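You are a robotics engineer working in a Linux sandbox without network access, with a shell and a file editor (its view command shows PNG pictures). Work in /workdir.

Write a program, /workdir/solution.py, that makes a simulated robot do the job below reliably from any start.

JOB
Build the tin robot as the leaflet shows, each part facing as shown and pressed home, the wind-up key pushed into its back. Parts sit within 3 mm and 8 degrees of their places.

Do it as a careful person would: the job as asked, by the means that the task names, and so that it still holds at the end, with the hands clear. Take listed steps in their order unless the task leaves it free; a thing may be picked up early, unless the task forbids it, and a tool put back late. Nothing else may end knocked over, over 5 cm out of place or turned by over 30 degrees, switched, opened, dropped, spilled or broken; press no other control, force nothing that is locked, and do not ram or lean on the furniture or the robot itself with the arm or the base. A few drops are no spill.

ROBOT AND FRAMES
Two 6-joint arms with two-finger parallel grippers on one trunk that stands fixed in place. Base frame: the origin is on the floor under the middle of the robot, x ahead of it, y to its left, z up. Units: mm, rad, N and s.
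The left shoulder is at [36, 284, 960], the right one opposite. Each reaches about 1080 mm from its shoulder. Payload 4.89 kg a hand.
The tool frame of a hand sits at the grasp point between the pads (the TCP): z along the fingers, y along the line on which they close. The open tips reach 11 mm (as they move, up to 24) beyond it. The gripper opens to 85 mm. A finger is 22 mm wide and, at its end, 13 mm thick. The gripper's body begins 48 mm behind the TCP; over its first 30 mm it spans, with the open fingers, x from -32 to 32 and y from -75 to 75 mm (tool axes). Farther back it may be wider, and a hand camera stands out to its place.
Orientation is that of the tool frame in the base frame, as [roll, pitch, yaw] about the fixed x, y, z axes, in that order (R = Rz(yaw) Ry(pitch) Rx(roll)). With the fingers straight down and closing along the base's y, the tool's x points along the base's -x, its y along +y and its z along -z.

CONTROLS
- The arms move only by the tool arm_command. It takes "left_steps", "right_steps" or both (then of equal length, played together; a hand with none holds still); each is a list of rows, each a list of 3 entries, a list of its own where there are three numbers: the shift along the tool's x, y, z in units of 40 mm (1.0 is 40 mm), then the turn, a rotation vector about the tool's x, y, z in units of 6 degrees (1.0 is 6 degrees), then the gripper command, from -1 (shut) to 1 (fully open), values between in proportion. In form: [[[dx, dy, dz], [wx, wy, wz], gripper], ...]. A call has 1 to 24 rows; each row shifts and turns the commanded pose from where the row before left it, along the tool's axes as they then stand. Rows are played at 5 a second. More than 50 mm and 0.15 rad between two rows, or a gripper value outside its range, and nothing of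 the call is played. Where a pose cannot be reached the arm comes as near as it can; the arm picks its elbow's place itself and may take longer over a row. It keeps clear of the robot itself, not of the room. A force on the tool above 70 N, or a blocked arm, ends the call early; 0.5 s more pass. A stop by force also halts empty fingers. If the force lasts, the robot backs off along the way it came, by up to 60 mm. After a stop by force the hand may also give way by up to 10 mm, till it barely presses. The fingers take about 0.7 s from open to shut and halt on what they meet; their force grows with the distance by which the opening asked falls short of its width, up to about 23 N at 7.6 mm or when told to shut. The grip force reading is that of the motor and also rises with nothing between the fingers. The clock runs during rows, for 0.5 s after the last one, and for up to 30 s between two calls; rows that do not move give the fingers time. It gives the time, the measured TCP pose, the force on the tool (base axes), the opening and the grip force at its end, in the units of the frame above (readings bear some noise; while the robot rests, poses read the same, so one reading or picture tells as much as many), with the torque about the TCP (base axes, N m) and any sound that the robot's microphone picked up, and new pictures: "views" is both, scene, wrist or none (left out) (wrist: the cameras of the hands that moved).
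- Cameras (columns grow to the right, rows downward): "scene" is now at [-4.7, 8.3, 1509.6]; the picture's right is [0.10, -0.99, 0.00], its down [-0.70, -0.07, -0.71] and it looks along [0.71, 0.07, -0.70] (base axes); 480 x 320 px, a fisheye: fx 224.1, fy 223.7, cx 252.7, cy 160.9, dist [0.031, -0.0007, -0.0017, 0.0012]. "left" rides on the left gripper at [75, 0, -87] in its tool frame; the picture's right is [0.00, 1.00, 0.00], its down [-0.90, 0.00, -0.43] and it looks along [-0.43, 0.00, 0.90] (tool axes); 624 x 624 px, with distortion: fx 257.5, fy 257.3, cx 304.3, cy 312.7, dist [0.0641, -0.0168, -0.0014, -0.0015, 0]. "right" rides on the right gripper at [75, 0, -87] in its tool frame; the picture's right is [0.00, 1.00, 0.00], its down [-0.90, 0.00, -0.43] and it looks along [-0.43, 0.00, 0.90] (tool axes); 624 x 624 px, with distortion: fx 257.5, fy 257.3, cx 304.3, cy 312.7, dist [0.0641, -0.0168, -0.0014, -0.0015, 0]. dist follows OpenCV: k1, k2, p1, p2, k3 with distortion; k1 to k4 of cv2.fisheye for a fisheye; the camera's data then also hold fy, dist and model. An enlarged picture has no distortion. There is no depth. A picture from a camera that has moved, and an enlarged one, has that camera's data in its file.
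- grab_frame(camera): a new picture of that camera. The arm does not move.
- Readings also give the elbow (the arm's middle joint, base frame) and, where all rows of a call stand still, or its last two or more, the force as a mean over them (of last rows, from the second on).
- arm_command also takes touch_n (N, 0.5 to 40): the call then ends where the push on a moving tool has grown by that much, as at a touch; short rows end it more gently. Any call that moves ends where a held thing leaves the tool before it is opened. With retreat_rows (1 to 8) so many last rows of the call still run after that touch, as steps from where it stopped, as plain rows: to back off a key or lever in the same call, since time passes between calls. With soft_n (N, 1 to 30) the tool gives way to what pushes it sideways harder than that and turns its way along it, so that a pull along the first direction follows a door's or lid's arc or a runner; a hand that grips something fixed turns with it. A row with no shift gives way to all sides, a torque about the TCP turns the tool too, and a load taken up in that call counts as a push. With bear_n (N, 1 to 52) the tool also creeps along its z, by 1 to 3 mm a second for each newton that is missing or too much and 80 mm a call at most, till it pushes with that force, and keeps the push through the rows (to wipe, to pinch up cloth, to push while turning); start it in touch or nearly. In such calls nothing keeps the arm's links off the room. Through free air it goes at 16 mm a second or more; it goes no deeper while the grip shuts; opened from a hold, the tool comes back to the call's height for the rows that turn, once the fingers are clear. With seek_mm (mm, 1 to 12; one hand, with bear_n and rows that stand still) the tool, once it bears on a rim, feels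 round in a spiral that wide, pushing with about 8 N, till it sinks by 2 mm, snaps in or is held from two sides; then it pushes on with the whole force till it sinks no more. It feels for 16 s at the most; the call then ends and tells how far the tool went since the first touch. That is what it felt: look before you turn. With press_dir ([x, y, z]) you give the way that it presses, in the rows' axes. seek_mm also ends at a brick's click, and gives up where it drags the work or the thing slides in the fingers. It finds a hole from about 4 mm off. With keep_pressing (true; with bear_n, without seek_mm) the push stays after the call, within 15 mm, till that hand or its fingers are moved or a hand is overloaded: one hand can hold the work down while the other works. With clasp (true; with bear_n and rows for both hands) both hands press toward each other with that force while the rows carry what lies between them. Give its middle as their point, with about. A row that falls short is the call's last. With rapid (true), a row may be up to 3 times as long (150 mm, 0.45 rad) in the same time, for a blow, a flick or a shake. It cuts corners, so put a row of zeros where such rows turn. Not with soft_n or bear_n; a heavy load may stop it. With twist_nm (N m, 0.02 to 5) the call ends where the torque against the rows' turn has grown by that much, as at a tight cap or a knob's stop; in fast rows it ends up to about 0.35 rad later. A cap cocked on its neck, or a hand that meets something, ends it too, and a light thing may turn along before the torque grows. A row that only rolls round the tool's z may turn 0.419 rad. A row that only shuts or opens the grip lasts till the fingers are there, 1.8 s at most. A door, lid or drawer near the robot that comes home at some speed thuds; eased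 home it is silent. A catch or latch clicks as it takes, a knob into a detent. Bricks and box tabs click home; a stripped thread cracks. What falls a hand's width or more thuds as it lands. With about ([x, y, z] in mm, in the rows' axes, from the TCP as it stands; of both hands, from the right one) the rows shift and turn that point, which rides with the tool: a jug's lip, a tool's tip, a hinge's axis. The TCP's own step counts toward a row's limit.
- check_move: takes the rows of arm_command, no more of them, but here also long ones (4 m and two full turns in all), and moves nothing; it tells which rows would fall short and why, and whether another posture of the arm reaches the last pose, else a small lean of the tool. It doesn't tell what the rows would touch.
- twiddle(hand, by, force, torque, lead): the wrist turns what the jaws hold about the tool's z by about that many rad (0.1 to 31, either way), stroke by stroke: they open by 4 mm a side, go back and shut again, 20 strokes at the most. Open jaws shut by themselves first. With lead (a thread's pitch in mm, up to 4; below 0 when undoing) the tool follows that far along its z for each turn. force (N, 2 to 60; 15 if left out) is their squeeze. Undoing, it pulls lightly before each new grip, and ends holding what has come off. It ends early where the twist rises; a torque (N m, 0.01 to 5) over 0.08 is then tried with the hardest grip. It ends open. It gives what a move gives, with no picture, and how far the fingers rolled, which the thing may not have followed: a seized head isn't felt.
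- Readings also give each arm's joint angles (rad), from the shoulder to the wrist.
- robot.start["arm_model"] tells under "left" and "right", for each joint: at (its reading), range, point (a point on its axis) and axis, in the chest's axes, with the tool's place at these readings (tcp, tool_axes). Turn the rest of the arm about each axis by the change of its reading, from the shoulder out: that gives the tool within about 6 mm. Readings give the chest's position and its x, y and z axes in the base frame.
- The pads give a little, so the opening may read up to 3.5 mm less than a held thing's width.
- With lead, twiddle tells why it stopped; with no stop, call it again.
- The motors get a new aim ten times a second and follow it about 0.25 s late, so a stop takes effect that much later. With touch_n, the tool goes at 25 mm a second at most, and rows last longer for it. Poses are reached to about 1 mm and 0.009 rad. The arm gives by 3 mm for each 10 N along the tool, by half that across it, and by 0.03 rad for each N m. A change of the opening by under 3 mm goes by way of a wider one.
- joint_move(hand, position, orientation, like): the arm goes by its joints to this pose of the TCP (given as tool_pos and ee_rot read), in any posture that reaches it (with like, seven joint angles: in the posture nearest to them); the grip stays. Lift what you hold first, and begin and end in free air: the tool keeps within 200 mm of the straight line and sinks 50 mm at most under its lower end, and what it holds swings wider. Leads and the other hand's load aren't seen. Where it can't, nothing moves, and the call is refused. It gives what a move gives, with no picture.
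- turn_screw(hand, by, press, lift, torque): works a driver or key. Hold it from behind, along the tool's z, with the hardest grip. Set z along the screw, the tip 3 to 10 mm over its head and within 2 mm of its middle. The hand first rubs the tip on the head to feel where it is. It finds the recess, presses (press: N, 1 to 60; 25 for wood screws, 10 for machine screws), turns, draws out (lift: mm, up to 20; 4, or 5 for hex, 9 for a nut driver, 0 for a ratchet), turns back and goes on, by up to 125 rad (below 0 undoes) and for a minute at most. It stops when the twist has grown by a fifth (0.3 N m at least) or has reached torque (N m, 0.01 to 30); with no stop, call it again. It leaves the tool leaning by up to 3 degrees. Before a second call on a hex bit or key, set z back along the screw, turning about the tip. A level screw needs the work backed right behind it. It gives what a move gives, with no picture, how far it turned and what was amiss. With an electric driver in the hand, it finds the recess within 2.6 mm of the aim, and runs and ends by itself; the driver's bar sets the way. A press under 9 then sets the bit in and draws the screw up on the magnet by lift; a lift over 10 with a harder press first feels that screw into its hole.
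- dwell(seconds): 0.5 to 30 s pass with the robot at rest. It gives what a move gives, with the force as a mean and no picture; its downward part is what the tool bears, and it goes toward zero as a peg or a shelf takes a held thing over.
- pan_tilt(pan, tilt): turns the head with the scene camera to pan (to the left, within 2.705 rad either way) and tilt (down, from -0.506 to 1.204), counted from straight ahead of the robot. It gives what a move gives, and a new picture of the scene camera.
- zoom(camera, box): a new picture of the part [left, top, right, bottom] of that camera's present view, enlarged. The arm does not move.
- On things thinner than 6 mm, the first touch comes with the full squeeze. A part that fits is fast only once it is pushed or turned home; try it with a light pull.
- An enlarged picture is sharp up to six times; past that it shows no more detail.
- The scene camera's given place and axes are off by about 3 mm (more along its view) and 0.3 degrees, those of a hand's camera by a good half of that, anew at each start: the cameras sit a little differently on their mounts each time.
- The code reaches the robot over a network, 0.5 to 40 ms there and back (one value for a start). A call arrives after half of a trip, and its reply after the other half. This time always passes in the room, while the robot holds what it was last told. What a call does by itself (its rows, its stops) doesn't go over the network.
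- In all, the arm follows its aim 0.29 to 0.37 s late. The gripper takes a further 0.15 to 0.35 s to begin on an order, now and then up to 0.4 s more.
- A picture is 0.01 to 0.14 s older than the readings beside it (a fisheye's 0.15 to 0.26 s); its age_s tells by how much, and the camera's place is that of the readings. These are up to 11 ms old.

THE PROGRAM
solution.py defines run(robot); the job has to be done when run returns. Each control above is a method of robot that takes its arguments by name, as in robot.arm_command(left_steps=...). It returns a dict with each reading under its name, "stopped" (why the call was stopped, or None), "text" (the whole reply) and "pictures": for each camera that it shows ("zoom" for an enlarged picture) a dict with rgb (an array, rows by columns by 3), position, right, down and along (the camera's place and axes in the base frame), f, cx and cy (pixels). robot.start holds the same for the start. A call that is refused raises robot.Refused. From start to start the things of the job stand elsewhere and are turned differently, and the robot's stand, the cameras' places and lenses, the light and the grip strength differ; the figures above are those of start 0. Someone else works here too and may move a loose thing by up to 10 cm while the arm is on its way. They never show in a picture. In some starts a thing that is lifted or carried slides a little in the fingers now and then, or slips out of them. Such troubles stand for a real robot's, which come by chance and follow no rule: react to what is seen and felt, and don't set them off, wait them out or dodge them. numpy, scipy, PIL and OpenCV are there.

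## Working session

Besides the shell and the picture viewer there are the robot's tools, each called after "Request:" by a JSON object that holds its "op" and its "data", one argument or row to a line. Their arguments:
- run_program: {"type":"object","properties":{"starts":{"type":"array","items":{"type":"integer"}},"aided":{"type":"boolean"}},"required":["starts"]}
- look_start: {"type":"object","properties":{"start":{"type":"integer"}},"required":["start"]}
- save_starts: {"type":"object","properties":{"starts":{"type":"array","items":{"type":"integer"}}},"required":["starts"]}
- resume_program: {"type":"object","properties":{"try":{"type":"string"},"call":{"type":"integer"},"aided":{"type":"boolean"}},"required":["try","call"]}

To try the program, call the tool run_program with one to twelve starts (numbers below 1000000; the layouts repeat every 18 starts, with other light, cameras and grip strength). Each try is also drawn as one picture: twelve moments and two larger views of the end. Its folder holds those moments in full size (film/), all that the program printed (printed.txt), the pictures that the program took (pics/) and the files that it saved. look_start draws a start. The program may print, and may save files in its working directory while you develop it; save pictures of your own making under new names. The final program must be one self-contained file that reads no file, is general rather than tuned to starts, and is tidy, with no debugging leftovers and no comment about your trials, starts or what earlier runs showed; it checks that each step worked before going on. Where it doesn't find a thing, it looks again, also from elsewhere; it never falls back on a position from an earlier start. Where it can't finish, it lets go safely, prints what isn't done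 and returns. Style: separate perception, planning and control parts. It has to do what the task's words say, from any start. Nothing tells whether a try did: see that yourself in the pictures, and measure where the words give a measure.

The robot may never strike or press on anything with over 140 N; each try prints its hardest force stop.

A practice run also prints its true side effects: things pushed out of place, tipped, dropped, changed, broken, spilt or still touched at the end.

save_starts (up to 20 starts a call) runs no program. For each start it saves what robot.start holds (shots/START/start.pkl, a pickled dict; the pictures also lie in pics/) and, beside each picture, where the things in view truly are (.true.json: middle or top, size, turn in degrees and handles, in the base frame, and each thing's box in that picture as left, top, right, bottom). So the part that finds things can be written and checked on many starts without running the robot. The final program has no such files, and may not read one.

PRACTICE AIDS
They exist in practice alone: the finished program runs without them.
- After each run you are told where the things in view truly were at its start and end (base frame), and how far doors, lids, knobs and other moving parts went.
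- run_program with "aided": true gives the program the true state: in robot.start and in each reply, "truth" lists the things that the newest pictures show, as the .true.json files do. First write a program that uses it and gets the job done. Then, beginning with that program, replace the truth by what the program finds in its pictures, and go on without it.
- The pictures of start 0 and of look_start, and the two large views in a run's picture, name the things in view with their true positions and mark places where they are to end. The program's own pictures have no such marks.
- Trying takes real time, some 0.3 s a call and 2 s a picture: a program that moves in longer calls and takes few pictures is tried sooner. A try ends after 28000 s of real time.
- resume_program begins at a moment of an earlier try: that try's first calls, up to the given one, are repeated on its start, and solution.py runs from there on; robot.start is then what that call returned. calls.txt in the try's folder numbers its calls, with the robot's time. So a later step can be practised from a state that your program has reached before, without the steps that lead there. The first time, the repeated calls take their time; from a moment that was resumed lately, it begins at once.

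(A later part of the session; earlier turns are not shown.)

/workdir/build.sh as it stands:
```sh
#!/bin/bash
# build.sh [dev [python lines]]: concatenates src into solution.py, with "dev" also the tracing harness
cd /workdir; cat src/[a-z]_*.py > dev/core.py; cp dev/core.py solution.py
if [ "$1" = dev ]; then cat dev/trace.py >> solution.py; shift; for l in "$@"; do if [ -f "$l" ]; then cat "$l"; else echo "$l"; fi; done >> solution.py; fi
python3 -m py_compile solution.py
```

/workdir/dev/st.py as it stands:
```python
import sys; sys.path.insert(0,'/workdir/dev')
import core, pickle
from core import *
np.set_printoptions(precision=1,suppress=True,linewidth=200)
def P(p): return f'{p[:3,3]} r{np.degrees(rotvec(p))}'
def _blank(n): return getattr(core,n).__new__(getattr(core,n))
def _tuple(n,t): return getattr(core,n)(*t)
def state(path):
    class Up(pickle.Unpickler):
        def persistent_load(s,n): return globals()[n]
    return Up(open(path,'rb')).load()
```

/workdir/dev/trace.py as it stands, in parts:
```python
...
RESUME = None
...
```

```bash
cd /workdir && cat src/d_plan.py src/e_grasp.py
```

```text
# ----------------------------------------------------------------- planning

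DOWN = np.diag([-1.0, 1.0, -1.0, 1.0])
MIRROR = np.diag([1.0, -1.0, 1.0, 1.0])
SHOULDER = np.array([60.0, 420.0, 960.0])
JOINT_RANGE = np.array([[-2.9, 2.9], [-1.6, 1.9], [0.2, 2.75], [-1.08, 4.7], [0.3, 2.84], [-2.98, 2.98]])


def tool_at(point, yaw=0.0, tilt=0.0):
    """A tool pose, fingers down. The camera looks toward yaw; tilt swings the fingers that way."""
    return shift(*point) @ turn(z=yaw) @ turn(y=-tilt) @ DOWN


def viewpoint(target, yaw, elevation, distance):
    """The tool pose whose camera looks at the target, toward yaw and down by elevation."""
    tool = tool_at((0, 0, 0), yaw, np.pi / 2 - 0.4457 - elevation)
    return shift(*(target - apply(tool @ CAMERA_IN_TOOL, (0, 0, distance)))) @ tool


def solve_arm(hand, tool):
    """Joint angles (elbow up) and the boxes of wrist and forearm; None beyond reach."""
    if hand == 'right':
        tool = MIRROR @ tool @ MIRROR
    x, z = tool[:3, 0], tool[:3, 2]
    wrist = tool[:3, 3] - 242.1 * z - SHOULDER
    if np.hypot(*wrist[:2]) < 200:
        return None
    heading = np.arctan2(wrist[1], wrist[0]) + np.arcsin(134 / np.hypot(*wrist[:2]))
    out, side = np.array([[np.cos(heading), np.sin(heading), 0], [-np.sin(heading), np.cos(heading), 0]])
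    axis = np.array([-z[2] * side[1], z[2] * side[0], z[0] * side[1] - z[1] * side[0]])
    bend = np.arctan2(norm(axis), -z @ side)
    axis /= norm(axis) + 1e-9
    knuckle = wrist - 100 * axis
    cosine = ((knuckle @ out) ** 2 + knuckle[2] ** 2 - 425 ** 2 - 392 ** 2) / (2 * 425 * 392)
    if abs(cosine) > 1:
        return None
    elbow = np.arccos(cosine)
    lift = np.arctan2(knuckle @ out, knuckle[2]) - np.arctan2(392 * np.sin(elbow), 425 + 392 * cosine)
    roll = np.arctan2(-tool[:3, 1] @ axis, -x @ axis)
    joints = np.array([-heading, lift, elbow, lift + elbow + np.arctan2(axis[2], axis @ out), bend, roll])
    if (joints < JOINT_RANGE[:, 0]).any() or (joints > JOINT_RANGE[:, 1]).any():
        return None
    forearm = np.sin(lift + elbow) * out + (0, 0, np.cos(lift + elbow))
    across = np.cos(lift + elbow) * out - (0, 0, np.sin(lift + elbow))
    third = axis[2] * out - (0, 0, axis @ out)
    centres = SHOULDER + np.array([wrist - 55 * axis, knuckle + 60 * side, knuckle + 127 * side - 196 * forearm])
    axes = np.array([[axis, side, third], [axis, side, third], [forearm, side, across]])
    halves = np.array([[100, 41, 41], [42, 125, 42], [235, 50, 50]], float)
    flip = (1, -1, 1) if hand == 'right' else 1
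    return joints, Boxes(centres * flip, axes * flip, halves)


class Boxes:
    """Oriented boxes: centres, axes (as rows) and half sizes."""

    def __init__(self, centres, axes, halves):
        self.centres, self.axes, self.halves = centres, axes, halves

    @classmethod
    def of(cls, blocks):
        spans = np.sort(np.array(blocks, float).reshape(-1, 3, 2), axis=2)
        return cls(spans.mean(2), np.tile(np.eye(3), (len(spans), 1, 1)), np.diff(spans)[..., 0] / 2)

    @classmethod
    def join(cls, groups):
        groups = [cls.of([]), *groups]
        return cls(*(np.concatenate([getattr(g, name) for g in groups]) for name in ('centres', 'axes', 'halves')))

    def at(self, pose):
        return Boxes(apply(pose, self.centres), self.axes @ pose[:3, :3].T, self.halves)

    def gap(self, other, enough=40.0):
        """The clearance to other boxes by separating axes, up to enough."""
        own = np.einsum('nk,nkj->nj', self.halves, np.abs(self.axes))
        theirs = np.einsum('nk,nkj->nj', other.halves, np.abs(other.axes))
        apart = other.centres - self.centres[:, None]
        i, j = np.nonzero((np.abs(apart) - own[:, None] - theirs).max(2) < enough)
        if not len(i):
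            return enough
        a, b = self.axes[i], other.axes[j]
        crossed = np.cross(a[:, :, None], b[:, None]).reshape(-1, 9, 3)
        size = norm(crossed, axis=2, keepdims=True)
        ways = np.concatenate([a, b, np.where(size > 0.05, crossed / (size + 1e-9), a[:, :1])], 1)
        gaps = np.abs(np.einsum('nwj,nj->nw', ways, apart[i, j]))
        gaps -= np.einsum('nwk,nk->nw', np.abs(ways @ a.transpose(0, 2, 1)), self.halves[i])
        gaps -= np.einsum('nwk,nk->nw', np.abs(ways @ b.transpose(0, 2, 1)), other.halves[j])
        return min(enough, gaps.max(1).min())


def rough_boxes(kind):
    """A few boxes around a part, in its own frame."""
    shape = SHAPES[kind]
    groups = {'feet': [(0, 3), (1,), (4,), (2,), (5,)], 'yoke': [(0,), (1,), (5, 8), (6, 9)], 'arm': [(0,), range(1, 10)],
              'key': [(0,), (1,), (2, 3)], 'chest': [(1, 5), (0, 4, 8)], 'head': [(0, 3, 4, 7), (1, 2, 6)],
              'aerial': [(0,), (1, 2)], 'hip': [(0, 1), (2, 4)]}.get(kind, [range(len(shape.solids))])
    clouds = [np.vstack([shape.solids[k][1] for k in group]) for group in groups]
    return Boxes.of([np.c_[cloud.min(0), cloud.max(0)] for cloud in clouds])


PART_BOXES = {kind: rough_boxes(kind) for kind in SHAPES}
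TABLE_BOX = Boxes.of([((400, 1600), (-1500, 1500), (TABLE_Z - 300, TABLE_Z))])


def boxes_of(things):
    return Boxes.join([PART_BOXES[thing.kind].at(thing.pose) for thing in things])


def lean_and_yaw(tool):
    """A tool's orientation as a turn about the vertical followed by a lean."""
    z = tool[:3, 2]
    lean = np.array([z[1], -z[0], 0]) * np.arccos(np.clip(-z[2], -1, 1)) / (np.hypot(z[0], z[1]) + 1e-9)
    return lean, yaw_of(turn(*-lean) @ tool @ DOWN)


def between(start, end, step=45.0, angle=0.14, laps=0):
    """Poses on the straight way from start (left out) to end; laps adds full turns of yaw."""
    (lean_a, yaw_a), (lean_b, yaw_b) = lean_and_yaw(start), lean_and_yaw(end)
    spin = wrap(yaw_b - yaw_a) + 2 * np.pi * laps
    way = end[:3, 3] - start[:3, 3]
    count = int(max(norm(way) / step, np.hypot(spin, norm(lean_b - lean_a)) * 1.05 / angle)) + 1
    return [shift(*start[:3, 3] + s * way) @ turn(*lean_a + s * (lean_b - lean_a)) @ turn(z=yaw_a + s * spin) @ DOWN
            for s in np.arange(1, count + 1) / count]


def routes(hand, start, end):
    """Ways from start to end, the plainest first: straight, over the top, or by way of open air."""
    def raised(tool, height):
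        """The pose lifted to a height, and drawn in toward the shoulder as far as the reach asks."""
        inward = (SHOULDER * (1, sign, 1) - tool[:3, 3]) * (1, 1, 0)
        poses = [shift(*inward * share + (0, 0, max(height - tool[2, 3], 0))) @ tool for share in np.arange(0, 0.3, 0.02)]
        return next((pose for pose in poses if solve_arm(hand, pose)), poses[0])

    sign = 1 if hand == 'left' else -1
    stops = [[]] + [[raised(start, z), raised(end, z)] for z in (860, 900, 950, 1000, 1050, 1100)]
    for z in (900, 1000, 1060):
        for x, y in ((640, 300), (560, 120), (760, 330), (520, 0)):
            stops.append([raised(start, z), tool_at((x, sign * y, z + 30)), raised(end, z)])
    for via in stops:
        path, corners = [], [start, *via, end]
        for a, b in zip(corners, corners[1:]):
            if np.abs(a - b).max() > 1e-3:
                rolls = [solve_arm(hand, pose) for pose in (a, b)]
                laps = 0
                if all(rolls):
                    roll = (rolls[1][0][5] - rolls[0][0][5]) * sign
                    spin = wrap(lean_and_yaw(b)[1] - lean_and_yaw(a)[1])
                    laps = round((roll - spin) / (2 * np.pi))
                path += between(a, b, laps=laps)
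        yield path or [end]


def clearance(hand, tool, carried, obstacles, enough=40.0):
    """Least gap of the arm and of what it carries (boxes in the tool frame); None beyond reach."""
    solved = solve_arm(hand, tool)
    return solved and Boxes.join([solved[1], carried.at(tool)]).gap(obstacles, enough)


def find_route(hand, start, end, carried, obstacles, margin):
    """A path on which the arm keeps its margin, or as much of it as it has near the ends."""
    ends = [(pose[:3, 3], clearance(hand, pose, carried, obstacles) or 0.0) for pose in (start, end)]
    if not solve_arm(hand, end):
        return None
    for path in routes(hand, start, end):
        roll, before = None, start
        for pose in path:
            solved = solve_arm(hand, pose)
            if not solved or (roll is not None and abs(solved[0][5] - roll) > 1):
                break
            roll = solved[0][5]
            tests = between(before, pose, step=18.0, angle=0.16)
            needs = [min(margin, *(gap - 1 + 0.03 * norm(t[:3, 3] - p) for p, gap in ends)) for t in tests]
            if solved[1].gap(obstacles) < needs[-1] or \
                    any(carried.at(t).gap(obstacles, margin) < need for t, need in zip(tests, needs)):
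                break
            before = pose
        else:
            return path
    return None


# A grip: closing axis, width there, height of the fingertips, and its place. The first of a kind is for fitting.
Grip = collections.namedtuple('Grip', 'axis width height x y', defaults=(0.0, 0.0))
GRIPS = {
    'feet': [Grip('x', 52, 60, 0, 6.2)],
    'lamp': [Grip('x', 17.9, 2)],
    'leg': [Grip('y', 30, 30)],
    'hip': [Grip('y', 57, 2.5, 0, -1.6), Grip('x', 63.4, 16.8)],
    'motor': [Grip('y', 27.8, 22), Grip('x', 39.8, 22)],
    'chest': [Grip('y', 50, 42), Grip('x', 70, 42)],
    'panel': [Grip('x', 40.2, 25.5, 0, -14.6), Grip('y', 13.6, 22, 0, -6.8)],
    'key': [Grip('x', 38.8, 1.5, 0, 25)],
    'yoke': [Grip('y', 10.4, 31.7), Grip('x', 10.4, 31.7)],
    'arm': [Grip('y', 27.8, 17), Grip('x', 21.8, 6)],
    'collar': [Grip('y', 28.1, 1.5)],
    'head': [Grip('y', 39.6, 14), Grip('x', 54.8, 10)],
    'beacon': [Grip('y', 19.8, 2)],
    'aerial': [Grip('y', 12, 2, 4, 0)],
}

# A step: the part's seat in the frame of the feet, how deep it goes in, from which side, and whether it snaps.
Step = collections.namedtuple('Step', 'kind seat depth snaps side', defaults=((0, 0, 1),))
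STEPS = [
    *(Step('lamp', shift(s * 22, -25, 15.9), 7, True) for s in SIDES),
    *(Step('leg', shift(s * 22, 6.2, 15.9), 66, False) for s in SIDES),
    Step('hip', shift(0, 6.2, 70), 12, True),
    Step('motor', shift(0, 6.2, 86.2), 8, False),
    Step('chest', shift(0, 6.2, 86), 8, True),
    Step('panel', shift(0, -19.7, 98.3), 23.2, False),
    Step('key', shift(0, 31.7, 109), 34.5, False, (0, 1, 0)),
    Step('yoke', shift(0, 6.2, 125.7), 22.3, True),
    *(Step('arm', shift(s * 52.4, 6.2, 130.7), 10, True) for s in SIDES),
    Step('collar', shift(0, 6.2, 155.7), 20.6, False),
    Step('head', shift(0, 6.2, 164.7), 11.6, True),
    Step('beacon', shift(0, 6.2, 200.7), 7, True),
    *(Step('aerial', shift(s * 18.6, 6.2, 200.7) @ turn(z=np.pi * (s < 0)), 7, True) for s in SIDES),
]
PARTS = ['feet'] + [step.kind for step in STEPS]
LIFT = shift(z=82)
OVER_PARTS = TABLE_BOX.at(shift(z=66))

# A grasp: pose is the part's pose, turned by its symmetry, and grip the tool's pose in that frame.
Grasp = collections.namedtuple('Grasp', 'hand pose grip width opening')


@functools.lru_cache(maxsize=None)
def hand_boxes(width):
    return Boxes.of(hand_blocks(width))


def tool_on(kind, grip, flip=0.0, tilt=0.0):
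    """The tool's pose in a part's frame. Tilted fingers keep their low corner near the part's axis."""
    tool = tool_at((0, 0, 0), flip + np.pi / 2 * (grip.axis == 'x'))
    corner = 11.0 if tilt >= 0 else -11.0
    slack = 0.15 * (SHAPES[kind].high[2] - grip.height)
    aside = np.sign(corner) * min(11.0, slack / max(np.tan(abs(tilt)), 1e-6))
    return shift(grip.x, grip.y, grip.height) @ tool @ shift(aside) @ turn(y=-tilt) @ shift(-corner, 0, -fingertip(grip.width))


def strain(hand, tool):
    """How awkward a pose is for the arm; None near the end of its reach or of the wrist's travel."""
    solved = solve_arm(hand, tool)
    if not solved or solved[0][2] < 0.36 or abs(solved[0][5]) > 2.85:
        return None
    return abs(solved[0][5]) + 0.5 / solved[0][2]


def access(hand, tool, opening, obstacles):
    """The clearance of an open hand that comes straight down to this pose; below zero where it cannot."""
    boxes = hand_boxes(opening)
    poses = [shift(z=s * LIFT[2, 3]) @ tool for s in (0, 0.5, 1)]
    if strain(hand, poses[0]) is None or strain(hand, poses[-1]) is None or \
            Boxes.of(hand_blocks(opening)[:4]).at(tool).gap(TABLE_BOX) < 12:
        return -1.0
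    return min(clearance(hand, pose, boxes, obstacles, 15.0) or -1.0 for pose in poses)


def grasps(thing, obstacles, fitting):
    """Ways to take an upright part, with their costs: for fitting only the upright first grip, else any."""
    spins = 12 if thing.kind in ROUND else 2 if thing.kind == 'motor' else 1
    grips, tilts = (GRIPS[thing.kind][:1], (0.0,)) if fitting else (GRIPS[thing.kind], (0.0, 0.25, -0.25, 0.5, -0.5, 0.7, -0.75))
    flips = (0.0,) if thing.kind in ROUND and not fitting else (0.0, np.pi)
    for tilt, grip, hand, spin, flip in itertools.product(tilts, grips, HANDS, range(spins), flips):
        pose, tool = thing.pose @ turn(z=2 * np.pi * spin / spins), tool_on(thing.kind, grip, flip, tilt)
        for play in (10, 6):
            opening = min(grip.width + 2 * play, 85)
            room = access(hand, pose @ tool, opening, obstacles)
            if room > 4:
                cost = strain(hand, pose @ tool) + 4 * abs(tilt) + 20 / room + (10 - play) / 2
                yield cost, Grasp(hand, pose, tool, grip.width, opening)
                break


def withdrawn(step, distance):
    """A part's pose in the frame of the feet, so far short of its seat."""
    return shift(*np.multiply(step.side, distance)) @ step.seat


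def toy_at(feet, count):
    """The toy on these feet after so many steps."""
    return [Thing('feet', feet)] + [Thing(step.kind, feet @ step.seat) for step in STEPS[:count]]


class World:
    """What the robot believes: the room, the loose parts, and the toy as far as it is built."""

    def __init__(self, room, loose):
        self.room, self.loose, self.toy, self.site = room, loose, [], None

    @property
    def things(self):
        return self.loose + self.toy

    def obstacles(self, but=None, toy=None):
        things = [thing for thing in self.loose if thing is not but] + (self.toy if toy is None else toy)
        return Boxes.join([boxes_of(things), self.room.boxes])

    def fitting_grasps(self, thing, step, toy=None):
        """Grasps, with their costs, by which a part can be taken from where it is and seated."""
        feet = self.toy[0].pose if self.toy else self.site
        for cost, grasp in grasps(thing, self.obstacles(thing.origin, toy), fitting=True):
            strains = [strain(grasp.hand, feet @ withdrawn(step, d) @ grasp.grip) for d in (0, step.depth + 16)]
            if None not in strains:
                yield cost + strains[0], grasp

    def ready(self, thing):
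        """Whether a part can be fitted from where it is once its turn has come."""
        count = max(k for k, step in enumerate(STEPS) if step.kind == thing.kind)
        toy = toy_at(self.toy[0].pose if self.toy else self.site, count)
        return any(self.fitting_grasps(thing, STEPS[count], toy))

    def choose_site(self):
        """The place for the toy, facing the robot, that has fewest parts in its way."""
        def cost(site):
            distances = np.array([norm((thing.middle - site[:3, 3])[:2]) - thing.shape.radius / 2
                                  for thing in self.loose if thing.kind != 'feet'])
            return ramp(-distances, -125, -75).sum() + abs(site[1, 3]) / 70 + max(self.room.front + 130 - site[0, 3], 0) / 30

        self.site = min((on_table(x, y, -np.pi / 2) for x in range(660, 731, 10) for y in range(-60, 61, 15)), key=cost)

    def in_the_way(self):
        """Loose parts that stand on the site, or so near it that the growing toy would shut them in."""
        yard = Boxes.of([((-68, 68), (-62, 58), (0, 60))]).at(self.site)
        return [thing for thing in self.loose if thing.kind != 'feet' and (
            boxes_of([thing]).gap(yard) < 0 or norm((thing.middle - self.site[:3, 3])[:2]) < 170 and not self.ready(thing))]

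    def free_places(self, thing):
        """Upright poses on open table, well within reach and off the site, the handiest first."""
        others = self.obstacles(thing)
        spots = np.array([(x, y, TABLE_Z) for x in range(620, 900, 25) for y in range(-475, 476, 25)], float)
        spots = spots[self.room.holds(spots, thing.shape.radius + 35) & (norm(spots - self.site[:3, 3], axis=1) > 175)]
        cost = norm(spots - thing.middle, axis=1) + 2 * np.abs(spots[:, 0] - self.room.front - 170)
        for spot in spots[np.argsort(cost)]:
            for spin in (0,) if thing.kind in ROUND else (0, 0.8, -0.8, 1.6, -1.6):
                pose = on_table(*spot[:2], yaw_of(thing.pose) + spin) @ shift(*-thing.shape.middle * (1, 1, 0))
                placed = Thing(thing.kind, pose, thing)
                if boxes_of([placed]).gap(others) > 34 and (thing.kind == 'feet' or self.ready(placed)):
                    yield pose

    def plan_move(self, thing, places):
        """A grasp and a pose among the places to which it can bring a part, or None."""
        obstacles = self.obstacles(thing)
        options = sorted(grasps(thing, obstacles, fitting=False), key=lambda option: option[0])[:16]
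        for place in itertools.islice(places if options else (), 40):
            for _, grasp in options:
                goal = place @ inv(thing.pose) @ grasp.pose
                if access(grasp.hand, goal @ grasp.grip, grasp.opening, obstacles) > 6:
                    return grasp, goal
        return None
```

```bash
cd /workdir && cat src/f_control.py dev/trace.py dev/fake.py
```

```text
# ------------------------------------------------------------------ control

class Trouble(Exception):
    """A step did not go as planned."""


class Hand:
    """One arm with its gripper and camera. Its load, if any, has the pose hold in the tool frame."""

    def __init__(self, body, name):
        self.body, self.name, self.sign = body, name, 1 if name == 'left' else -1
        self.lens = body.robot.start['pictures'][name]
        self.error, self.offset, self.looks = np.zeros(7), np.zeros(3), 0
        self.asked = 85.0
        self.load = self.hold = self.grasp = None

    def reading(self, name):
        return self.body.state[f'{self.name}_{name}']

    @property
    def other(self):
        return self.body.hands[HANDS[self.name == HANDS[0]]]

    @property
    def tool(self):
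        """The tool's pose as read, brought in line with the camera's."""
        pose = shift(*self.offset + self.reading('tool_pos'))
        pose[:3, :3] = Rotation.from_euler('xyz', self.reading('ee_rot')).as_matrix()
        return pose

    @property
    def width(self):
        return self.reading('grip_width')

    @property
    def carried(self):
        """Boxes round the hand and its load, in the tool frame."""
        if self.load:
            return Boxes.join([hand_boxes(round(self.width)), PART_BOXES[self.load.kind].at(self.hold)])
        return Boxes.join([hand_boxes(round(self.width)), hand_boxes(round(self.asked))])

    @property
    def bulk(self):
        """Ample boxes round the forearm, the hand and its load."""
        solved = solve_arm(self.name, self.tool)
        boxes = Boxes.join([self.carried.at(self.tool), *(solved[1:] if solved else ())])
        return Boxes(boxes.centres, boxes.axes, boxes.halves + 14)

    def rows(self, path):
        rows, before = [], self.tool
        for pose in path:
            step = inv(before) @ pose
            rows.append([(step[:3, 3] / 40).tolist(), (rotvec(step) / np.radians(6)).tolist(), self.asked / 42.5 - 1])
            before = pose
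        return rows

    def play(self, path, **options):
        """Follow a path; returns why the arm stopped early, or None."""
        while path:
            stopped = self.body.command({self.name: self.rows(path[:24])}, **options)
            if stopped:
                return stopped
            path = path[24:] and between(self.tool, path[24]) + path[25:]
        return None

    def glide(self, *legs, **options):
        """Go straight along legs, each a pose and the mm a row; a compliant call lands more exactly than a plain one."""
        path = [self.tool]
        for pose, step in legs:
            path += between(path[-1], pose, step)
        return self.play(path[1:], soft_n=30, **options)

    def settle(self, target, within=0.45):
        for _ in range(3):
            off = inv(target) @ self.tool
            if norm(off[:2, 3]) < within and abs(off[2, 3]) < 2 * within and norm(rotvec(off)) < 0.01:
                break
            self.glide((target, 12))

    def fingers(self, width):
        self.asked = float(np.clip(width, 0, 85))
        self.play([self.tool] * 2)

    def bear(self, force, rows=5, **options):
        """Press along the tool's z."""
        self.play([self.tool] * rows, bear_n=force, **options)

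    def look(self, point, radius):
        """An enlarged picture of the ball around a point."""
        local = apply(inv(self.tool @ CAMERA_IN_TOOL), point)
        flat = local[:2] / max(local[2], 20)
        k1, k2 = self.lens['dist'][:2]
        spread = min(flat @ flat, 2.0)
        bent = flat * (1 + k1 * spread + k2 * spread ** 2)
        size = len(self.lens['rgb'])
        half = int(np.clip(radius / max(local[2], 20) * self.lens['f'] * np.sqrt(1 + spread), size / 12, size / 2 - 1))
        u, v = np.clip(bent * self.lens['f'] + (self.lens['cx'], self.lens['cy']), half, size - half).astype(int).tolist()
        reply = self.body.robot.zoom(camera=self.name, box=[u - half, v - half, u + half, v + half])
        self.looks += 1
        self.offset = self.offset + (reply['pictures']['zoom']['position'] - (self.tool @ CAMERA_IN_TOOL)[:3, 3]) / self.looks
        hands = [(hand.name, hand.tool, hand.width) for hand in self.body.hands.values()]
        return View(reply['pictures']['zoom'], self.name, self.error, hands)


class Body:
    """The robot with its latest readings and the sounds that it has heard."""

    def __init__(self, robot):
        self.robot, self.state, self.sounds = robot, robot.start, set()
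        self.hands = {name: Hand(self, name) for name in HANDS}

    def note(self, reply):
        self.state = reply
        self.sounds.update(re.findall(r'\w+', ' '.join(re.findall(r'heard:(.*)', reply['text']))))
        return reply['stopped']

    def command(self, rows, **options):
        return self.note(self.robot.arm_command(**{name + '_steps': r for name, r in rows.items()}, **options))

    def together(self, goals):
        """Move both hands straight to their goals through open air."""
        paths = {name: between(self.hands[name].tool, goal) for name, goal in goals.items()}
        count = max(map(len, paths.values())) + 2
        for first in range(0, count, 24):
            rows = {name: self.hands[name].rows((path + path[-1:] * count)[first:min(first + 24, count)])
                    for name, path in paths.items()}
            if self.command(rows):
                raise Trouble('an arm was stopped in open air')


# ---- development harness (not part of the final program)
import pickle, time, traceback, os, copy
np.set_printoptions(precision=1, suppress=True, linewidth=200)
RESUME = None
STOP_AFTER = None
_B = [None]; _N = [0]; _PIC = [0]; _TAG = ['']
_out = open('trace.txt', 'w')
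def say(*a):
    b = _B[0]
    print(f"[{b.body.state['time']:.0f} c{_N[0]}]" if b else '', *a, file=_out, flush=True)
def P(p): return f'{p[:3,3]} r{np.degrees(rotvec(p))}'
class Counting:
    def __init__(s, r): s._r = r; s.start = r.start; s.Refused = r.Refused
    def __getattr__(s, n):
        f = getattr(s._r, n)
        def g(**k):
            _N[0] += 1; rep = f(**k)
            if n != 'zoom':
                extra = [l[:50] for l in rep['text'].split('\n') if not any(x in l for x in ('_tool_pos', '_ee_rot', '_ft_force', '_torque', '_grip_width', '_grasp_force', 'joint angles', '_elbow', 'chest ', 'head pan', 'time:', 'mean force', 'joints allow'))]
                if extra or rep['stopped'] or 'bear_n' in k:
                    h = 'left' if 'left_steps' in k else 'right'
                    say('   >', h[0], {a: b for a, b in k.items() if 'steps' not in a}, np.array(rep[h + '_ft_force']), 'w', rep[h + '_grip_width'], 'z', rep[h + '_tool_pos'][2], ' | '.join(extra), '' if not rep['stopped'] or rep['stopped'][:20] in rep['text'] else rep['stopped'])
            return rep
        return g
_look = Hand.look
def look(self, point, radius):
    v = _look(self, point, radius); v.n = _PIC[0]; _PIC[0] += 1
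    d = norm((self.tool @ CAMERA_IN_TOOL)[:3, 3] - v.given[:3, 3])
    if d > 1.6: say('   moving picture', v.n, round(d, 2))
    dump(v, []); return v
Hand.look = look
def dump(v, things):
    os.makedirs('v', exist_ok=True)
    pickle.dump((_TAG[0], dict(rgb=cv2.imencode('.jpg', v.rgb, [1, 97, cv2.IMWRITE_JPEG_SAMPLING_FACTOR, cv2.IMWRITE_JPEG_SAMPLING_FACTOR_444])[1], given=v.given, gf=v.given_focal, c=v.centre, hands=v.hands, camera=v.camera, error=v.error), [(t.kind, t.pose) for t in things]), open(f'v/{v.n}.pkl', 'wb'))
_seek = seek
def seek(group, views, *a, **k):
    if not hasattr(group, 'p0'): group.p0 = group.things[0].pose
    return _seek(group, views, *a, **k)
_fit = fit
def fit(groups, views, *a, **k):
    for g in groups:
        if not hasattr(g, 'p0'): g.p0 = g.things[0].pose
    _fit(groups, views, *a, **k)
    if len(groups) > 3:
        say('  calib', {v.camera: f'{v.error[:3]} {np.degrees(v.error[3:6]).round(2).tolist()} {1000*v.error[6]:.1f}' for v in views}, 'shares', ' '.join(f'{g.things[0].kind[:3]}{g.share*100:.0f}' for g in groups))
    else:
        say('  fit', _TAG[0], [v.n for v in views], ' | '.join(f'{g.things[-1].kind if len(g.things)==1 else "toy"} {g.share:.2f}/{g.length:.0f} {P(inv(g.frame) @ g.things[0].pose @ inv(g.p0) @ g.frame)}' for g in groups))
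    for v in views: dump(v, [t for g in groups for t in g.things])
def wrapm(name, before=None, after=None):
    f = getattr(Builder, name)
    def g(self, *a, **k):
        old = _TAG[0]; _TAG[0] = name
        if before: before(self, *a, **k)
        try: r = f(self, *a, **k)
        except Trouble as e:
            if not getattr(e, 'said', 0): say('TROUBLE in', name, e); e.said = 1
            raise
        finally: _TAG[0] = old
        if after: after(self, r, *a, **k)
        return r
    setattr(Builder, name, g)
def save(self, name):
    st = dict(world=self.world, hands={n: {k: v for k, v in h.__dict__.items() if k != 'body'} for n, h in self.hands.items()}, extra={k: v for k, v in self.__dict__.items() if k not in ('body', 'hands', 'world')}, n=_N[0])
    class Pk(pickle.Pickler):
        def reducer_override(s, o):
            if type(o).__name__ in ('World', 'Room', 'Thing', 'Boxes'): return _blank, (type(o).__name__,), o.__dict__
            if type(o).__name__ in ('Grasp', 'Step'): return _tuple, (type(o).__name__, tuple(o))
            return NotImplemented
        def persistent_id(s, o): return o.__name__ if o is _blank or o is _tuple else None
    Pk(open(f's{_N[0]}.pkl', 'wb')).dump(st); say('== state', name, f'call {_N[0]} cpu {time.process_time():.0f}')
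def _blank(n): return globals()[n].__new__(globals()[n])
def _tuple(n, t): return globals()[n](*t)
def load(self, path):
    class Up(pickle.Unpickler):
        def persistent_load(s, n): return globals()[n]
    st = Up(open(path, 'rb')).load(); self.world = st['world']; self.__dict__.update(st['extra']); _N[0] = st['n']
    for n, d in st['hands'].items(): self.hands[n].__dict__.update(d)
class Stop(BaseException): pass
def at_step(self, step):
    save(self, f'{len(self.world.toy)} {step.kind}')
    if STOP_AFTER is not None and len(self.world.toy) > STOP_AFTER: raise Stop
def surveyed(self, r):
    say('found', '; '.join(f'{t.kind} {t.middle[0]:.1f},{t.middle[1]:.1f},{np.degrees(yaw_of(t.pose)):.0f}' for t in self.world.loose))
wrapm('survey', None, surveyed)
wrapm('lay_foundation', lambda s: save(s, 'foundation'))
wrapm('fit_part', at_step)
wrapm('take', None, lambda s, h, t, g: say('  took', t.kind, h.name, f'w {h.width} ({g.width}) tilt {np.degrees(np.arccos(-g.grip[2,2])):.0f}', P(h.hold @ g.grip)))
wrapm('insert', None, lambda s, r, h, st: say(f'  insert {r}', P(inv(s.world.toy[0].pose @ st.seat) @ h.tool @ h.hold)))
wrapm('inspect', None, lambda s, r, *a: r or say('  INSPECT FAILED'))
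for _n in ('line_up', 'put_down', 'go', 'tell_front', 'set_free'): wrapm(_n)
wrapm('look_around', lambda s: save(s, 'look_around'), surveyed)
_run = run
def run(robot):
    pics = robot.start.get('pictures', {})
    if RESUME: robot.start['pictures'] = {h: None for h in HANDS}
    init = Builder.__init__
    def init2(self, r):
        init(self, r)
        if RESUME:
            load(self, RESUME)
            if 'left_tool_pos' not in self.body.state: self.body.note(r.dwell(seconds=0.5))
        _B[0] = self
    Builder.__init__ = init2
    try: _run(Counting(robot))
    except Stop: pass
    except Exception: say(traceback.format_exc()); print(traceback.format_exc()[-600:])
    b = _B[0]; save(b, 'end')
    if b.world and b.world.toy: say('toy', P(b.world.toy[0].pose))
    print('parts', len(b.world.toy), 'time', b.body.state['time'], 'calls', _N[0], 'cpu', round(time.process_time()))
"""Kinematic stand-in: tests planning and routes with perfect perception."""
import sys; sys.path.insert(0,'/workdir/dev')
from st import *
import time, traceback
class Fake:
    class Refused(Exception): pass
    def __init__(s):
        s.tool={'left':tool_at((620,184,1088)),'right':tool_at((588,-310,1100))}; s.w={'left':85.,'right':85.}; s.t=0; s.calls=0; s.pics=0; s.notes=[]; s.start=s.reply(); s.start['pictures']={'left':None,'right':None}
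    def reply(s,stopped=None,text=''):
        d=dict(time=s.t,stopped=stopped,text=text)
        for h in HANDS: d[h+'_tool_pos']=s.tool[h][:3,3].copy(); d[h+'_ee_rot']=Rotation.from_matrix(s.tool[h][:3,:3]).as_euler('xyz'); d[h+'_grip_width']=s.w[h]; d[h+'_ft_force']=np.zeros(3)
        return d
    def dwell(s,seconds): s.t+=seconds; return s.reply()
    def arm_command(s,left_steps=None,right_steps=None,**o):
        s.calls+=1; n=len(left_steps or right_steps); assert 1<=n<=24; s.t+=0.5+0.2*n
        for h,rows in(('left',left_steps),('right',right_steps)):
            for d,w,g in rows or ():
                assert norm(d)*40<=50 and norm(w)*np.radians(6)<=0.15 and -1<=g<=1,(norm(d)*40,norm(w)*np.radians(6))
                s.tool[h]=s.tool[h]@shift(*np.array(d)*40)@turn(*np.array(w)*np.radians(6))
                if not solve_arm(h,s.tool[h]): s.notes.append(f'unreachable {h} {s.tool[h][:3,3]}')
                want=(g+1)*42.5
                if want==0: s.w[h]=s.closing
                else: s.w[h]=want
        if 'soft_n' not in o and 'bear_n' not in o and len(rows or [0])==2: s.t+=0.9
        return s.reply(text='heard: snap' if 'bear_n' in o else '')
def room_of(front,L):
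    R=Room.__new__(Room); R.front=front; R.leaflet=L; half,height=LEAFLET_SIZE[0]/2+20,LEAFLET_SIZE[1]
    R.boxes=Boxes.join([Boxes.of([((-3,120),(-half,half),(-60,height+5))]).at(L@turn(y=LEAFLET_LEAN)),Boxes.of([((20,220),(-half,half),(0,30))]).at(L)]); return R
def layout(s):
    if s<18:
        F,front,L=pickle.load(open(f'/workdir/dev/tiles/found{s}.pkl','rb')); return World(room_of(front,L),[Thing(k,p) for k,p,_ in F])
    r=np.random.default_rng(s); front=r.choice([535,585,635]); R=room_of(front,on_table(front+r.uniform(390,460),r.uniform(-140,140),r.uniform(-.17,.17))); T=[]; cy=r.uniform(-120,120)
    for k in PARTS:
        while 1:
            t=Thing(k,on_table(r.uniform(front+20,front+420),cy+r.uniform(-380,380),r.uniform(-3.14,3.14))); pts=apply(t.pose,t.shape.skin)
            if R.holds(pts,10).all() and boxes_of([t]).gap(R.boxes)>25 and boxes_of([t]).gap(boxes_of(T))>22 and min(norm(t.middle[:2]-(60,y)) for y in(420,-420))<1025: T.append(t); break
    return World(R,T)
class B(Builder):
    def pic(s,n): s.body.robot.pics+=n
    def survey(s):
        s.wide_views(); s.world=layout(s.n)
        for h in s.hands.values():
            if len(s.circle(h))<3: s.body.robot.notes.append('few calib views')
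        for t in s.world.loose: s.tell_front(t)
    def sight(s,*a,**k): s.pic(1); return True
    def line_up(s,hand,step):
        s.pic(2); o=hand.other; eye=o.tool@CAMERA_IN_TOOL; l=apply(inv(eye),(s.world.toy[0].pose@step.seat)[:3,3])
        if not(200<l[2]<400 and norm(l[:2])<130): s.body.robot.notes.append(f'no watcher {step.kind}')
    def inspect(s,*a): s.pic(1); return True
    def look_around(s): s.body.robot.notes.append('look_around')
    def take(s,t,g): s.body.robot.closing=g.width; s.takes+=1; return super().take(t,g)
    def park(s,h): s.parks+=1; super().park(h)
def look(s,p,r): s.body.robot.pics+=1
Hand.look=look; core.polish=lambda *a:1
if __name__=='__main__':
  for n in eval(sys.argv[1]):
    r=Fake(); b=B(r); b.n=n; b.parks=b.takes=0; t=time.process_time()
    try: b.build()
    except Exception: print(traceback.format_exc()[-700:])
    print(n,'parts',len(b.world.toy),f't {r.t:.0f} calls {r.calls} pics {r.pics} takes {b.takes} parks {b.parks} cpu {time.process_time()-t:.0f}',r.notes[:4],flush=True)
```

```bash
cd /workdir && python3 - <<'E'
s=open('dev/trace.py').read()
s=s.replace("""    pics = robot.start.get('pictures', {})
""","""    global RESUME
    if robot.start.get('time', 1) < 0.5: RESUME = None
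""")
open('dev/trace.py','w').write(s)
E
ls runs/023_start2/*.pkl; ./build.sh dev "RESUME='/workdir/runs/023_start2/s258.pkl'"; cat src/c_find.py
```

```text
runs/023_start2/s100.pkl
runs/023_start2/s114.pkl
runs/023_start2/s138.pkl
runs/023_start2/s151.pkl
runs/023_start2/s164.pkl
runs/023_start2/s178.pkl
runs/023_start2/s193.pkl
runs/023_start2/s199.pkl
runs/023_start2/s215.pkl
runs/023_start2/s231.pkl
runs/023_start2/s258.pkl
runs/023_start2/s280.pkl
runs/023_start2/s295.pkl
runs/023_start2/s302.pkl
runs/023_start2/s31.pkl
runs/023_start2/s54.pkl
runs/023_start2/s68.pkl
runs/023_start2/s78.pkl
runs/023_start2/s93.pkl


COLOURS = ('steel', 'cream', 'black', 'brass', 'yellow', 'orange', 'red', 'green', 'blue')
TWO_FACED = {kind: (0, 0, 0) for kind in ('feet', 'hip', 'chest', 'yoke', 'head')} | {'panel': (0, -6.8, 0)}
LEAFLET_SIZE, LEAFLET_LEAN = (420.0, 297.0), np.radians(29)


def ramp(value, low, high):
    return np.clip((value - low) / (high - low), 0, 1)


def pixel_grid(view, stride=1):
    steps = np.arange(0, len(view.rgb), stride)
    return np.stack(np.meshgrid(steps, steps), -1)


def tints(view):
    """Each pixel against the table's wood: red over green, green over blue, and brightness (logarithms)."""
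    ground = view.onto(pixel_grid(view, 6))
    table = (ground[..., 0] > 620) & (ground[..., 0] < 960) & (np.abs(ground[..., 1]) < 540)
    wood = np.median(view.smooth[::6, ::6][table | (table.mean() < 0.2)], axis=0)
    level = np.log((view.smooth + 0.06 * wood) / (1.06 * wood))
    return level[..., 0] - level[..., 1], level[..., 1] - level[..., 2], level.max(2)


def colour_maps(view):
    """For each of the COLOURS, how well (0 to 255) each pixel agrees with it."""
    warm, gold, light = tints(view)
    green = ramp(-warm, 0.1, 0.22) * ramp(gold, -0.14, -0.04)
    blue = ramp(-gold, 0.12, 0.26) * ramp(-warm, 0.04, 0.14)
    ruddy, golden = ramp(warm, 0.14, 0.32), ramp(gold, 0.12, 0.35)
    red = ruddy * ramp(warm - gold, -0.6, 0.0)
    orange = ramp(warm - 0.07 * gold, 0.16, 0.3) * golden
    grey = (1 - np.max([green, blue, ruddy, ramp(gold, 0.25, 0.5)], 0))
    unlike_wood = np.maximum(ramp(np.abs(light), 0.08, 0.25), ramp(-gold, 0.04, 0.1))
    pale = grey * (0.4 + 0.4 * unlike_wood) * ramp(light, -1.5, -0.8)
    black = grey * np.maximum(ramp(-light, 0.2, 0.7), 0.7 * ramp(-gold, 0.08, 0.16))
    brass = (1 - orange) * (1 - green) * np.maximum(ramp(gold, 0.05, 0.25), 0.5 * grey * unlike_wood)
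    yellow = golden * (1 - orange) * (1 - green)
    return (255 * np.stack([pale, pale, black, brass, yellow, orange, red, green, blue])).astype(np.uint8)


def skin_samples(shape, eye):
    """Visible skin points, their colour numbers, and weights that let small patches count too."""
    skin, colour, facing = shape.surface(eye)
    names, which, counts = np.unique(colour, return_inverse=True, return_counts=True)
    return skin, np.array([COLOURS.index(name) for name in names], int)[which], facing / np.sqrt(counts[which])


@functools.lru_cache(maxsize=None)
def templates(kind, elevation):
    """An upright part at many yaws, seen from +x: yaws, edge points and directions, skin points and colours."""
    def spread(weight, count):
        return np.searchsorted(np.cumsum(weight), (np.arange(count) + 0.5) * weight.sum() / count)

    @functools.lru_cache(maxsize=None)
    def aspect(sector):
        eye = shape.middle + apply(turn(z=-sector * np.pi / 10) @ turn(y=-elevation), (400, 0, 0))
        points, direction, weight = shape.outline(eye, 1.5)
        skin, colour, share = skin_samples(shape, eye)
        edge, spot = spread(weight, 48), spread(share, 20)
        return points[edge] - shape.middle, direction[edge], skin[spot] - shape.middle, colour[spot]

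    shape, rows = SHAPES[kind], []
    for yaw in [0.0] if kind in ROUND else np.arange(0, 2 * np.pi, min(5 / shape.radius, 0.2)):
        *vectors, colour = aspect(round(yaw * 10 / np.pi) % 20)
        rows.append((yaw, *(apply(turn(z=yaw), v) for v in vectors), colour))
    return [np.array(column) for column in zip(*rows)]


def proposals(view, kinds, allowed, cell=48.0):
    """Upright parts that may stand in a view where allowed(points) holds, each with a rough score."""
    def lookup(offsets, layer):
        return offsets.round().astype(np.int32) @ np.int32((1, span)) + np.int32(layer * span ** 2)

    size, pad = len(view.rgb), 200
    span = size + 2 * pad
    scale = view.focal / view.local(view.onto(pixel_grid(view)))[..., 2].astype(np.float32)
    near = (255 / (1 + (view.edge_distance / (2.2 * scale)) ** 4)).astype(np.uint8)
    maps = np.pad(np.concatenate([near, colour_maps(view)]), ((0, 0), (pad, pad), (pad, pad)), constant_values=64).ravel()
    warm, gold, light = tints(view)
    busy = cv2.blur((view.edge_distance.min(0) < 1).astype(np.float32), (25, 25)) > 0.06
    busy |= (np.hypot(warm, gold) > 0.2) | (light < -0.5)
    spots = view.onto(pixel_grid(view, 4)[busy[::4, ::4]], TABLE_Z + 10)
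    cells, counts = np.unique(spots[allowed(spots), :2] // cell, axis=0, return_counts=True)
    steps = np.arange(0, cell, 3.0) - cell / 2
    grid = np.stack(np.meshgrid(steps, steps, [0]), -1).reshape(-1, 3)
    for (x, y), kind in itertools.product((cells[counts > 3] + 0.5) * cell, kinds):
        centre = np.array([x, y, TABLE_Z + SHAPES[kind].middle[2]])
        places = centre + grid
        places = places[view.inside(view.project(places), 8) & allowed(places)]
        if not len(places):
            continue
        ray = view.eye - centre
        azimuth = np.arctan2(ray[1], ray[0])
        yaws, points, direction, skin, colour = templates(kind, 0.35 * round(np.arcsin(ray[2] / norm(ray)) / 0.35))
        pose, origin = shift(*centre) @ turn(z=azimuth), view.project(centre)
        base = lookup(view.project(places) + pad, 0)
        tinted = lookup(view.project(apply(pose, skin)) - origin, 8 + colour)
        if maps.take(base[::3, None, None] + tinted[::3], mode='clip').mean(2).max() < 90:
            continue
        pixels, normals = view.normals(apply(pose, points).reshape(-1, 3), direction.reshape(-1, 3) @ pose[:3, :3].T)
        edged = lookup(pixels - origin, orientation(normals)).reshape(len(yaws), -1)
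        rough = maps.take(base[:, None, None] + edged[:, ::4], mode='clip').sum(2, dtype=np.int16)
        i, j = np.unravel_index(np.argsort(rough, axis=None)[-250:], rough.shape)
        score = np.sqrt(np.prod([maps.take(base[i, None] + t[j], mode='clip').mean(1) for t in (edged, tinted)], 0)) / 255
        k = score.argmax()
        if score[k] > 0.42:
            yield score[k], Thing(kind, shift(*places[i[k]]) @ turn(z=azimuth + yaws[j[k]]) @ shift(*-SHAPES[kind].middle))


def likeness(thing, views, blockers=()):
    """How well the pictures confirm a thing's edges and colours, from 0 to 1."""
    sums = np.zeros((2, 2))
    for view in views:
        if view.inside(view.project(thing.middle)):
            scale = view.scale(thing.middle)
            points, direction, weight = visible_edges([thing], view, blockers, 1.5)
            sums[0] += scale * view.edge_match(*view.normals(points, direction), 1.5 * scale) @ weight, scale * weight.sum()
            skin, colour, weight = skin_samples(thing.shape, apply(inv(thing.pose), view.eye))
            skin = apply(thing.pose, skin)
            seen = view.unhidden(skin, [t for t in blockers if t is not thing])
            u, v = view.project(skin[seen]).round().astype(int).T
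            sums[1] += colour_maps(view)[colour[seen], v, u] / 255 @ weight[seen], weight[seen].sum()
    return float(np.sqrt(np.prod(sums[:, 0] / (sums[:, 1] + (5, 0.3)))))


def crosswise_line(views, ahead, skew, length, evidence):
    """The stretch of this length on the table, running left to right, that has most evidence: its pose and score."""
    x, yaw, y = np.meshgrid(np.arange(*ahead, 3.0), np.arange(-skew, skew, 0.012), np.arange(-546, 547, 21.0), indexing='ij')
    points = np.stack([x - y * np.tan(yaw), y, np.full_like(x, TABLE_Z)], -1)
    score = np.zeros(x.shape)
    for view in views:
        seen = view.inside(view.project(points), 15)
        at = points[seen]
        edge = view.edge_match(*view.normals(at, np.array([0, 1.0, 0])), 4.0)
        before, behind = (view.project(at + step).round().astype(int).clip(0, len(view.rgb) - 1).T[::-1]
                          for step in ((-7, 0, 0), (6, 0, 0)))
        change = [tint[tuple(behind)] - tint[tuple(before)] for tint in tints(view)]
        score[seen] = np.maximum(score[seen], edge * evidence(*change))
    score = uniform_filter1d(score, round(length / 21), mode='constant')
    best = np.unravel_index(score.argmax(), score.shape)
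    return on_table(*points[best][:2], yaw[best]), score[best]


class Room:
    """The table's front edge and the leaflet that leans at its back, as wide views show them."""

    def __init__(self, views):
        edge, score = crosswise_line(views, (520, 720), 0.024, 900, lambda warm, gold, light: ramp(light, -0.1, 0.3))
        self.front = edge[0, 3] if score > 0.4 else min(view.onto(pixel_grid(view, 60))[..., 0].min() for view in views)
        self.leaflet, score = crosswise_line(views, (880, 1160), 0.24, LEAFLET_SIZE[0],
                                             lambda warm, gold, light: ramp(-gold, 0.02, 0.12))
        self.leaflet_seen = score > 0.5
        half, height = LEAFLET_SIZE[0] / 2 + 20, LEAFLET_SIZE[1]
        board = Boxes.of([((-3, 120), (-half, half), (-60, height + 5))]).at(self.leaflet @ turn(y=LEAFLET_LEAN))
        self.boxes = Boxes.join([board, Boxes.of([((20, 220), (-half, half), (0, 30))]).at(self.leaflet)])

    def holds(self, points, margin=0.0):
        """Which points lie over the open table, by this margin."""
        local = apply(inv(self.leaflet), points)
        covered = (local[..., 0] > -margin) & (np.abs(local[..., 1]) < LEAFLET_SIZE[0] / 2 + 10 + margin)
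        return ~covered & (points[..., 0] > self.front + margin) & (points[..., 0] < 1200) & (np.abs(points[..., 1]) < 560 - margin)


def polish(thing, views, blockers):
    """Fit a rough find, also turned half round, to each view alone; returns its likeness."""
    def tried(start):
        found = []
        for view in views:
            copy = Thing(thing.kind, start)
            seek(Group([copy], (2.5, 2.5, 0.01, 1e-4, 1e-4, 1e-4 if thing.kind in ROUND else 0.06)), [view], blockers, 240)
            found.append((likeness(copy, [view], blockers), view.scale(copy.middle), copy.pose))
        scores, scales, poses = zip(*found)
        return np.average(scores, weights=scales), poses[np.argmax(scores)]

    room = {view: min(view.project(apply(thing.pose, thing.shape.skin)).min(), len(view.rgb) -
                      view.project(apply(thing.pose, thing.shape.skin)).max()) for view in views}
    views = [view for view in views if room[view] >= min(0, max(room.values()))]
    views = sorted(views, key=lambda view: -view.scale(thing.middle))[:3]
    results = [tried(thing.pose)]
    if thing.kind in TWO_FACED and results[0][0] > 0.4:
        centre = shift(*TWO_FACED[thing.kind])
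        results.append(tried(results[0][1] @ centre @ turn(z=np.pi) @ inv(centre)))
    score, thing.pose = max(results, key=lambda result: result[0])
    return score


def find_parts(views, wanted, allowed, known=()):
    """Look for the wanted kinds (a list, with repeats) beside the known things; returns finds with their likeness."""
    def priority(score, thing):
        return -score - 0.03 * np.log(thing.shape.radius / 10)

    wanted, found, polished = list(wanted), {}, []
    rough = [p for view in views for p in proposals(view, sorted(set(wanted)), allowed)]
    queue = [(priority(score + 0.05, thing), k, None, thing) for k, (score, thing) in enumerate(rough)]
    heapq.heapify(queue)
    while queue and wanted:
        _, k, score, thing = heapq.heappop(queue)
        if thing.kind not in wanted or boxes_of([thing]).gap(boxes_of([*found, *known])) < -3:
            continue
        if score is not None:
            found[thing] = score
            wanted.remove(thing.kind)
        elif not any(kind == thing.kind and np.abs(apply(pose, thing.shape.skin) - apply(thing.pose, thing.shape.skin)).max() < 5
                     for kind, pose in polished):
            score = polish(thing, views, [*found, *known])
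            polished.append((thing.kind, thing.pose))
            if score > 0.5:
                heapq.heappush(queue, (priority(score, thing), k, score, thing))
    return found
```

Request:
{"op": "resume_program", "data": {
  "try": "023_start2",
  "call": 258
}}

```text
start 2: the program ran to its end; ended at 648 s after 49 calls; force stops 0; side effects: tr key is still touched; picture: runs/024_start2/film.png
truly, at the start (base frame, mm): robot foot unit middle [896.0, -233.0, 781.0], turned -20.0 degrees; ribbed leg middle [751.0, -288.0, 767.0], turned 125.0 degrees; ribbed leg middle [766.0, -129.0, 767.0], turned -84.0 degrees; clockwork motor middle [699.0, -78.0, 762.0], turned -96.0 degrees; dial panel middle [1012.0, -387.0, 761.0], turned 152.0 degrees; wind-up key middle [846.0, -121.0, 747.0], turned -176.0 degrees; neck collar middle [878.0, 85.0, 744.0], turned 121.0 degrees; toe lamp middle [965.0, 119.0, 747.0], turned 170.0 degrees; toe lamp middle [820.0, -454.0, 747.0], turned -40.0 degrees; hip block middle [701.0, 81.0, 752.0], turned 120.0 degrees; chest shell middle [802.0, 211.0, 771.0], turned 102.0 degrees; shoulder yoke middle [980.0, -96.0, 765.0], turned -89.0 degrees; claw arm middle [965.0, 223.0, 752.0], turned 136.0 degrees; claw arm middle [732.0, -349.0, 752.0], turned 81.0 degrees; robot head middle [849.0, -12.0, 761.0], turned 169.0 degrees; head beacon middle [758.0, -184.0, 749.0], turned -63.0 degrees
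truly, at the end (base frame, mm): robot foot unit middle [734.0, 61.0, 781.0], turned -85.0 degrees; ribbed leg middle [738.0, 83.0, 783.0], turned -145.0 degrees; ribbed leg middle [666.0, 82.0, 754.0], turned 99.0 degrees; clockwork motor middle [699.0, -78.0, 762.0], turned -96.0 degrees; wind-up key middle [794.0, 226.0, 829.0], turned -84.0 degrees; neck collar middle [878.0, 85.0, 744.0], turned 121.0 degrees; toe lamp middle [704.0, 38.0, 767.0], turned -174.0 degrees; toe lamp middle [705.0, 86.0, 767.0], turned -40.0 degrees; hip block middle [735.0, 62.0, 830.0], turned -88.0 degrees; chest shell middle [820.0, 214.0, 771.0], turned 102.0 degrees; shoulder yoke middle [980.0, -96.0, 765.0], turned -89.0 degrees; claw arm middle [965.0, 223.0, 752.0], turned 136.0 degrees; claw arm middle [732.0, -349.0, 752.0], turned 81.0 degrees; robot head middle [849.0, -12.0, 761.0], turned 169.0 degrees; head beacon middle [758.0, -184.0, 749.0], turned -63.0 degrees; aerial middle [820.0, -299.0, 758.0], turned -76.0 degrees
Trouble: the left hand was stopped: stopped in row 11 (left hand): the held thing left the tool; the commanded pose is now the measured one.
Trouble: the toy or the held part is not as expected.
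Trouble: something stands on the place.
Trouble: something stands on the place.
Trouble: something stands on the place.
parts 9 time 647.5 calls 307 cpu 18
```

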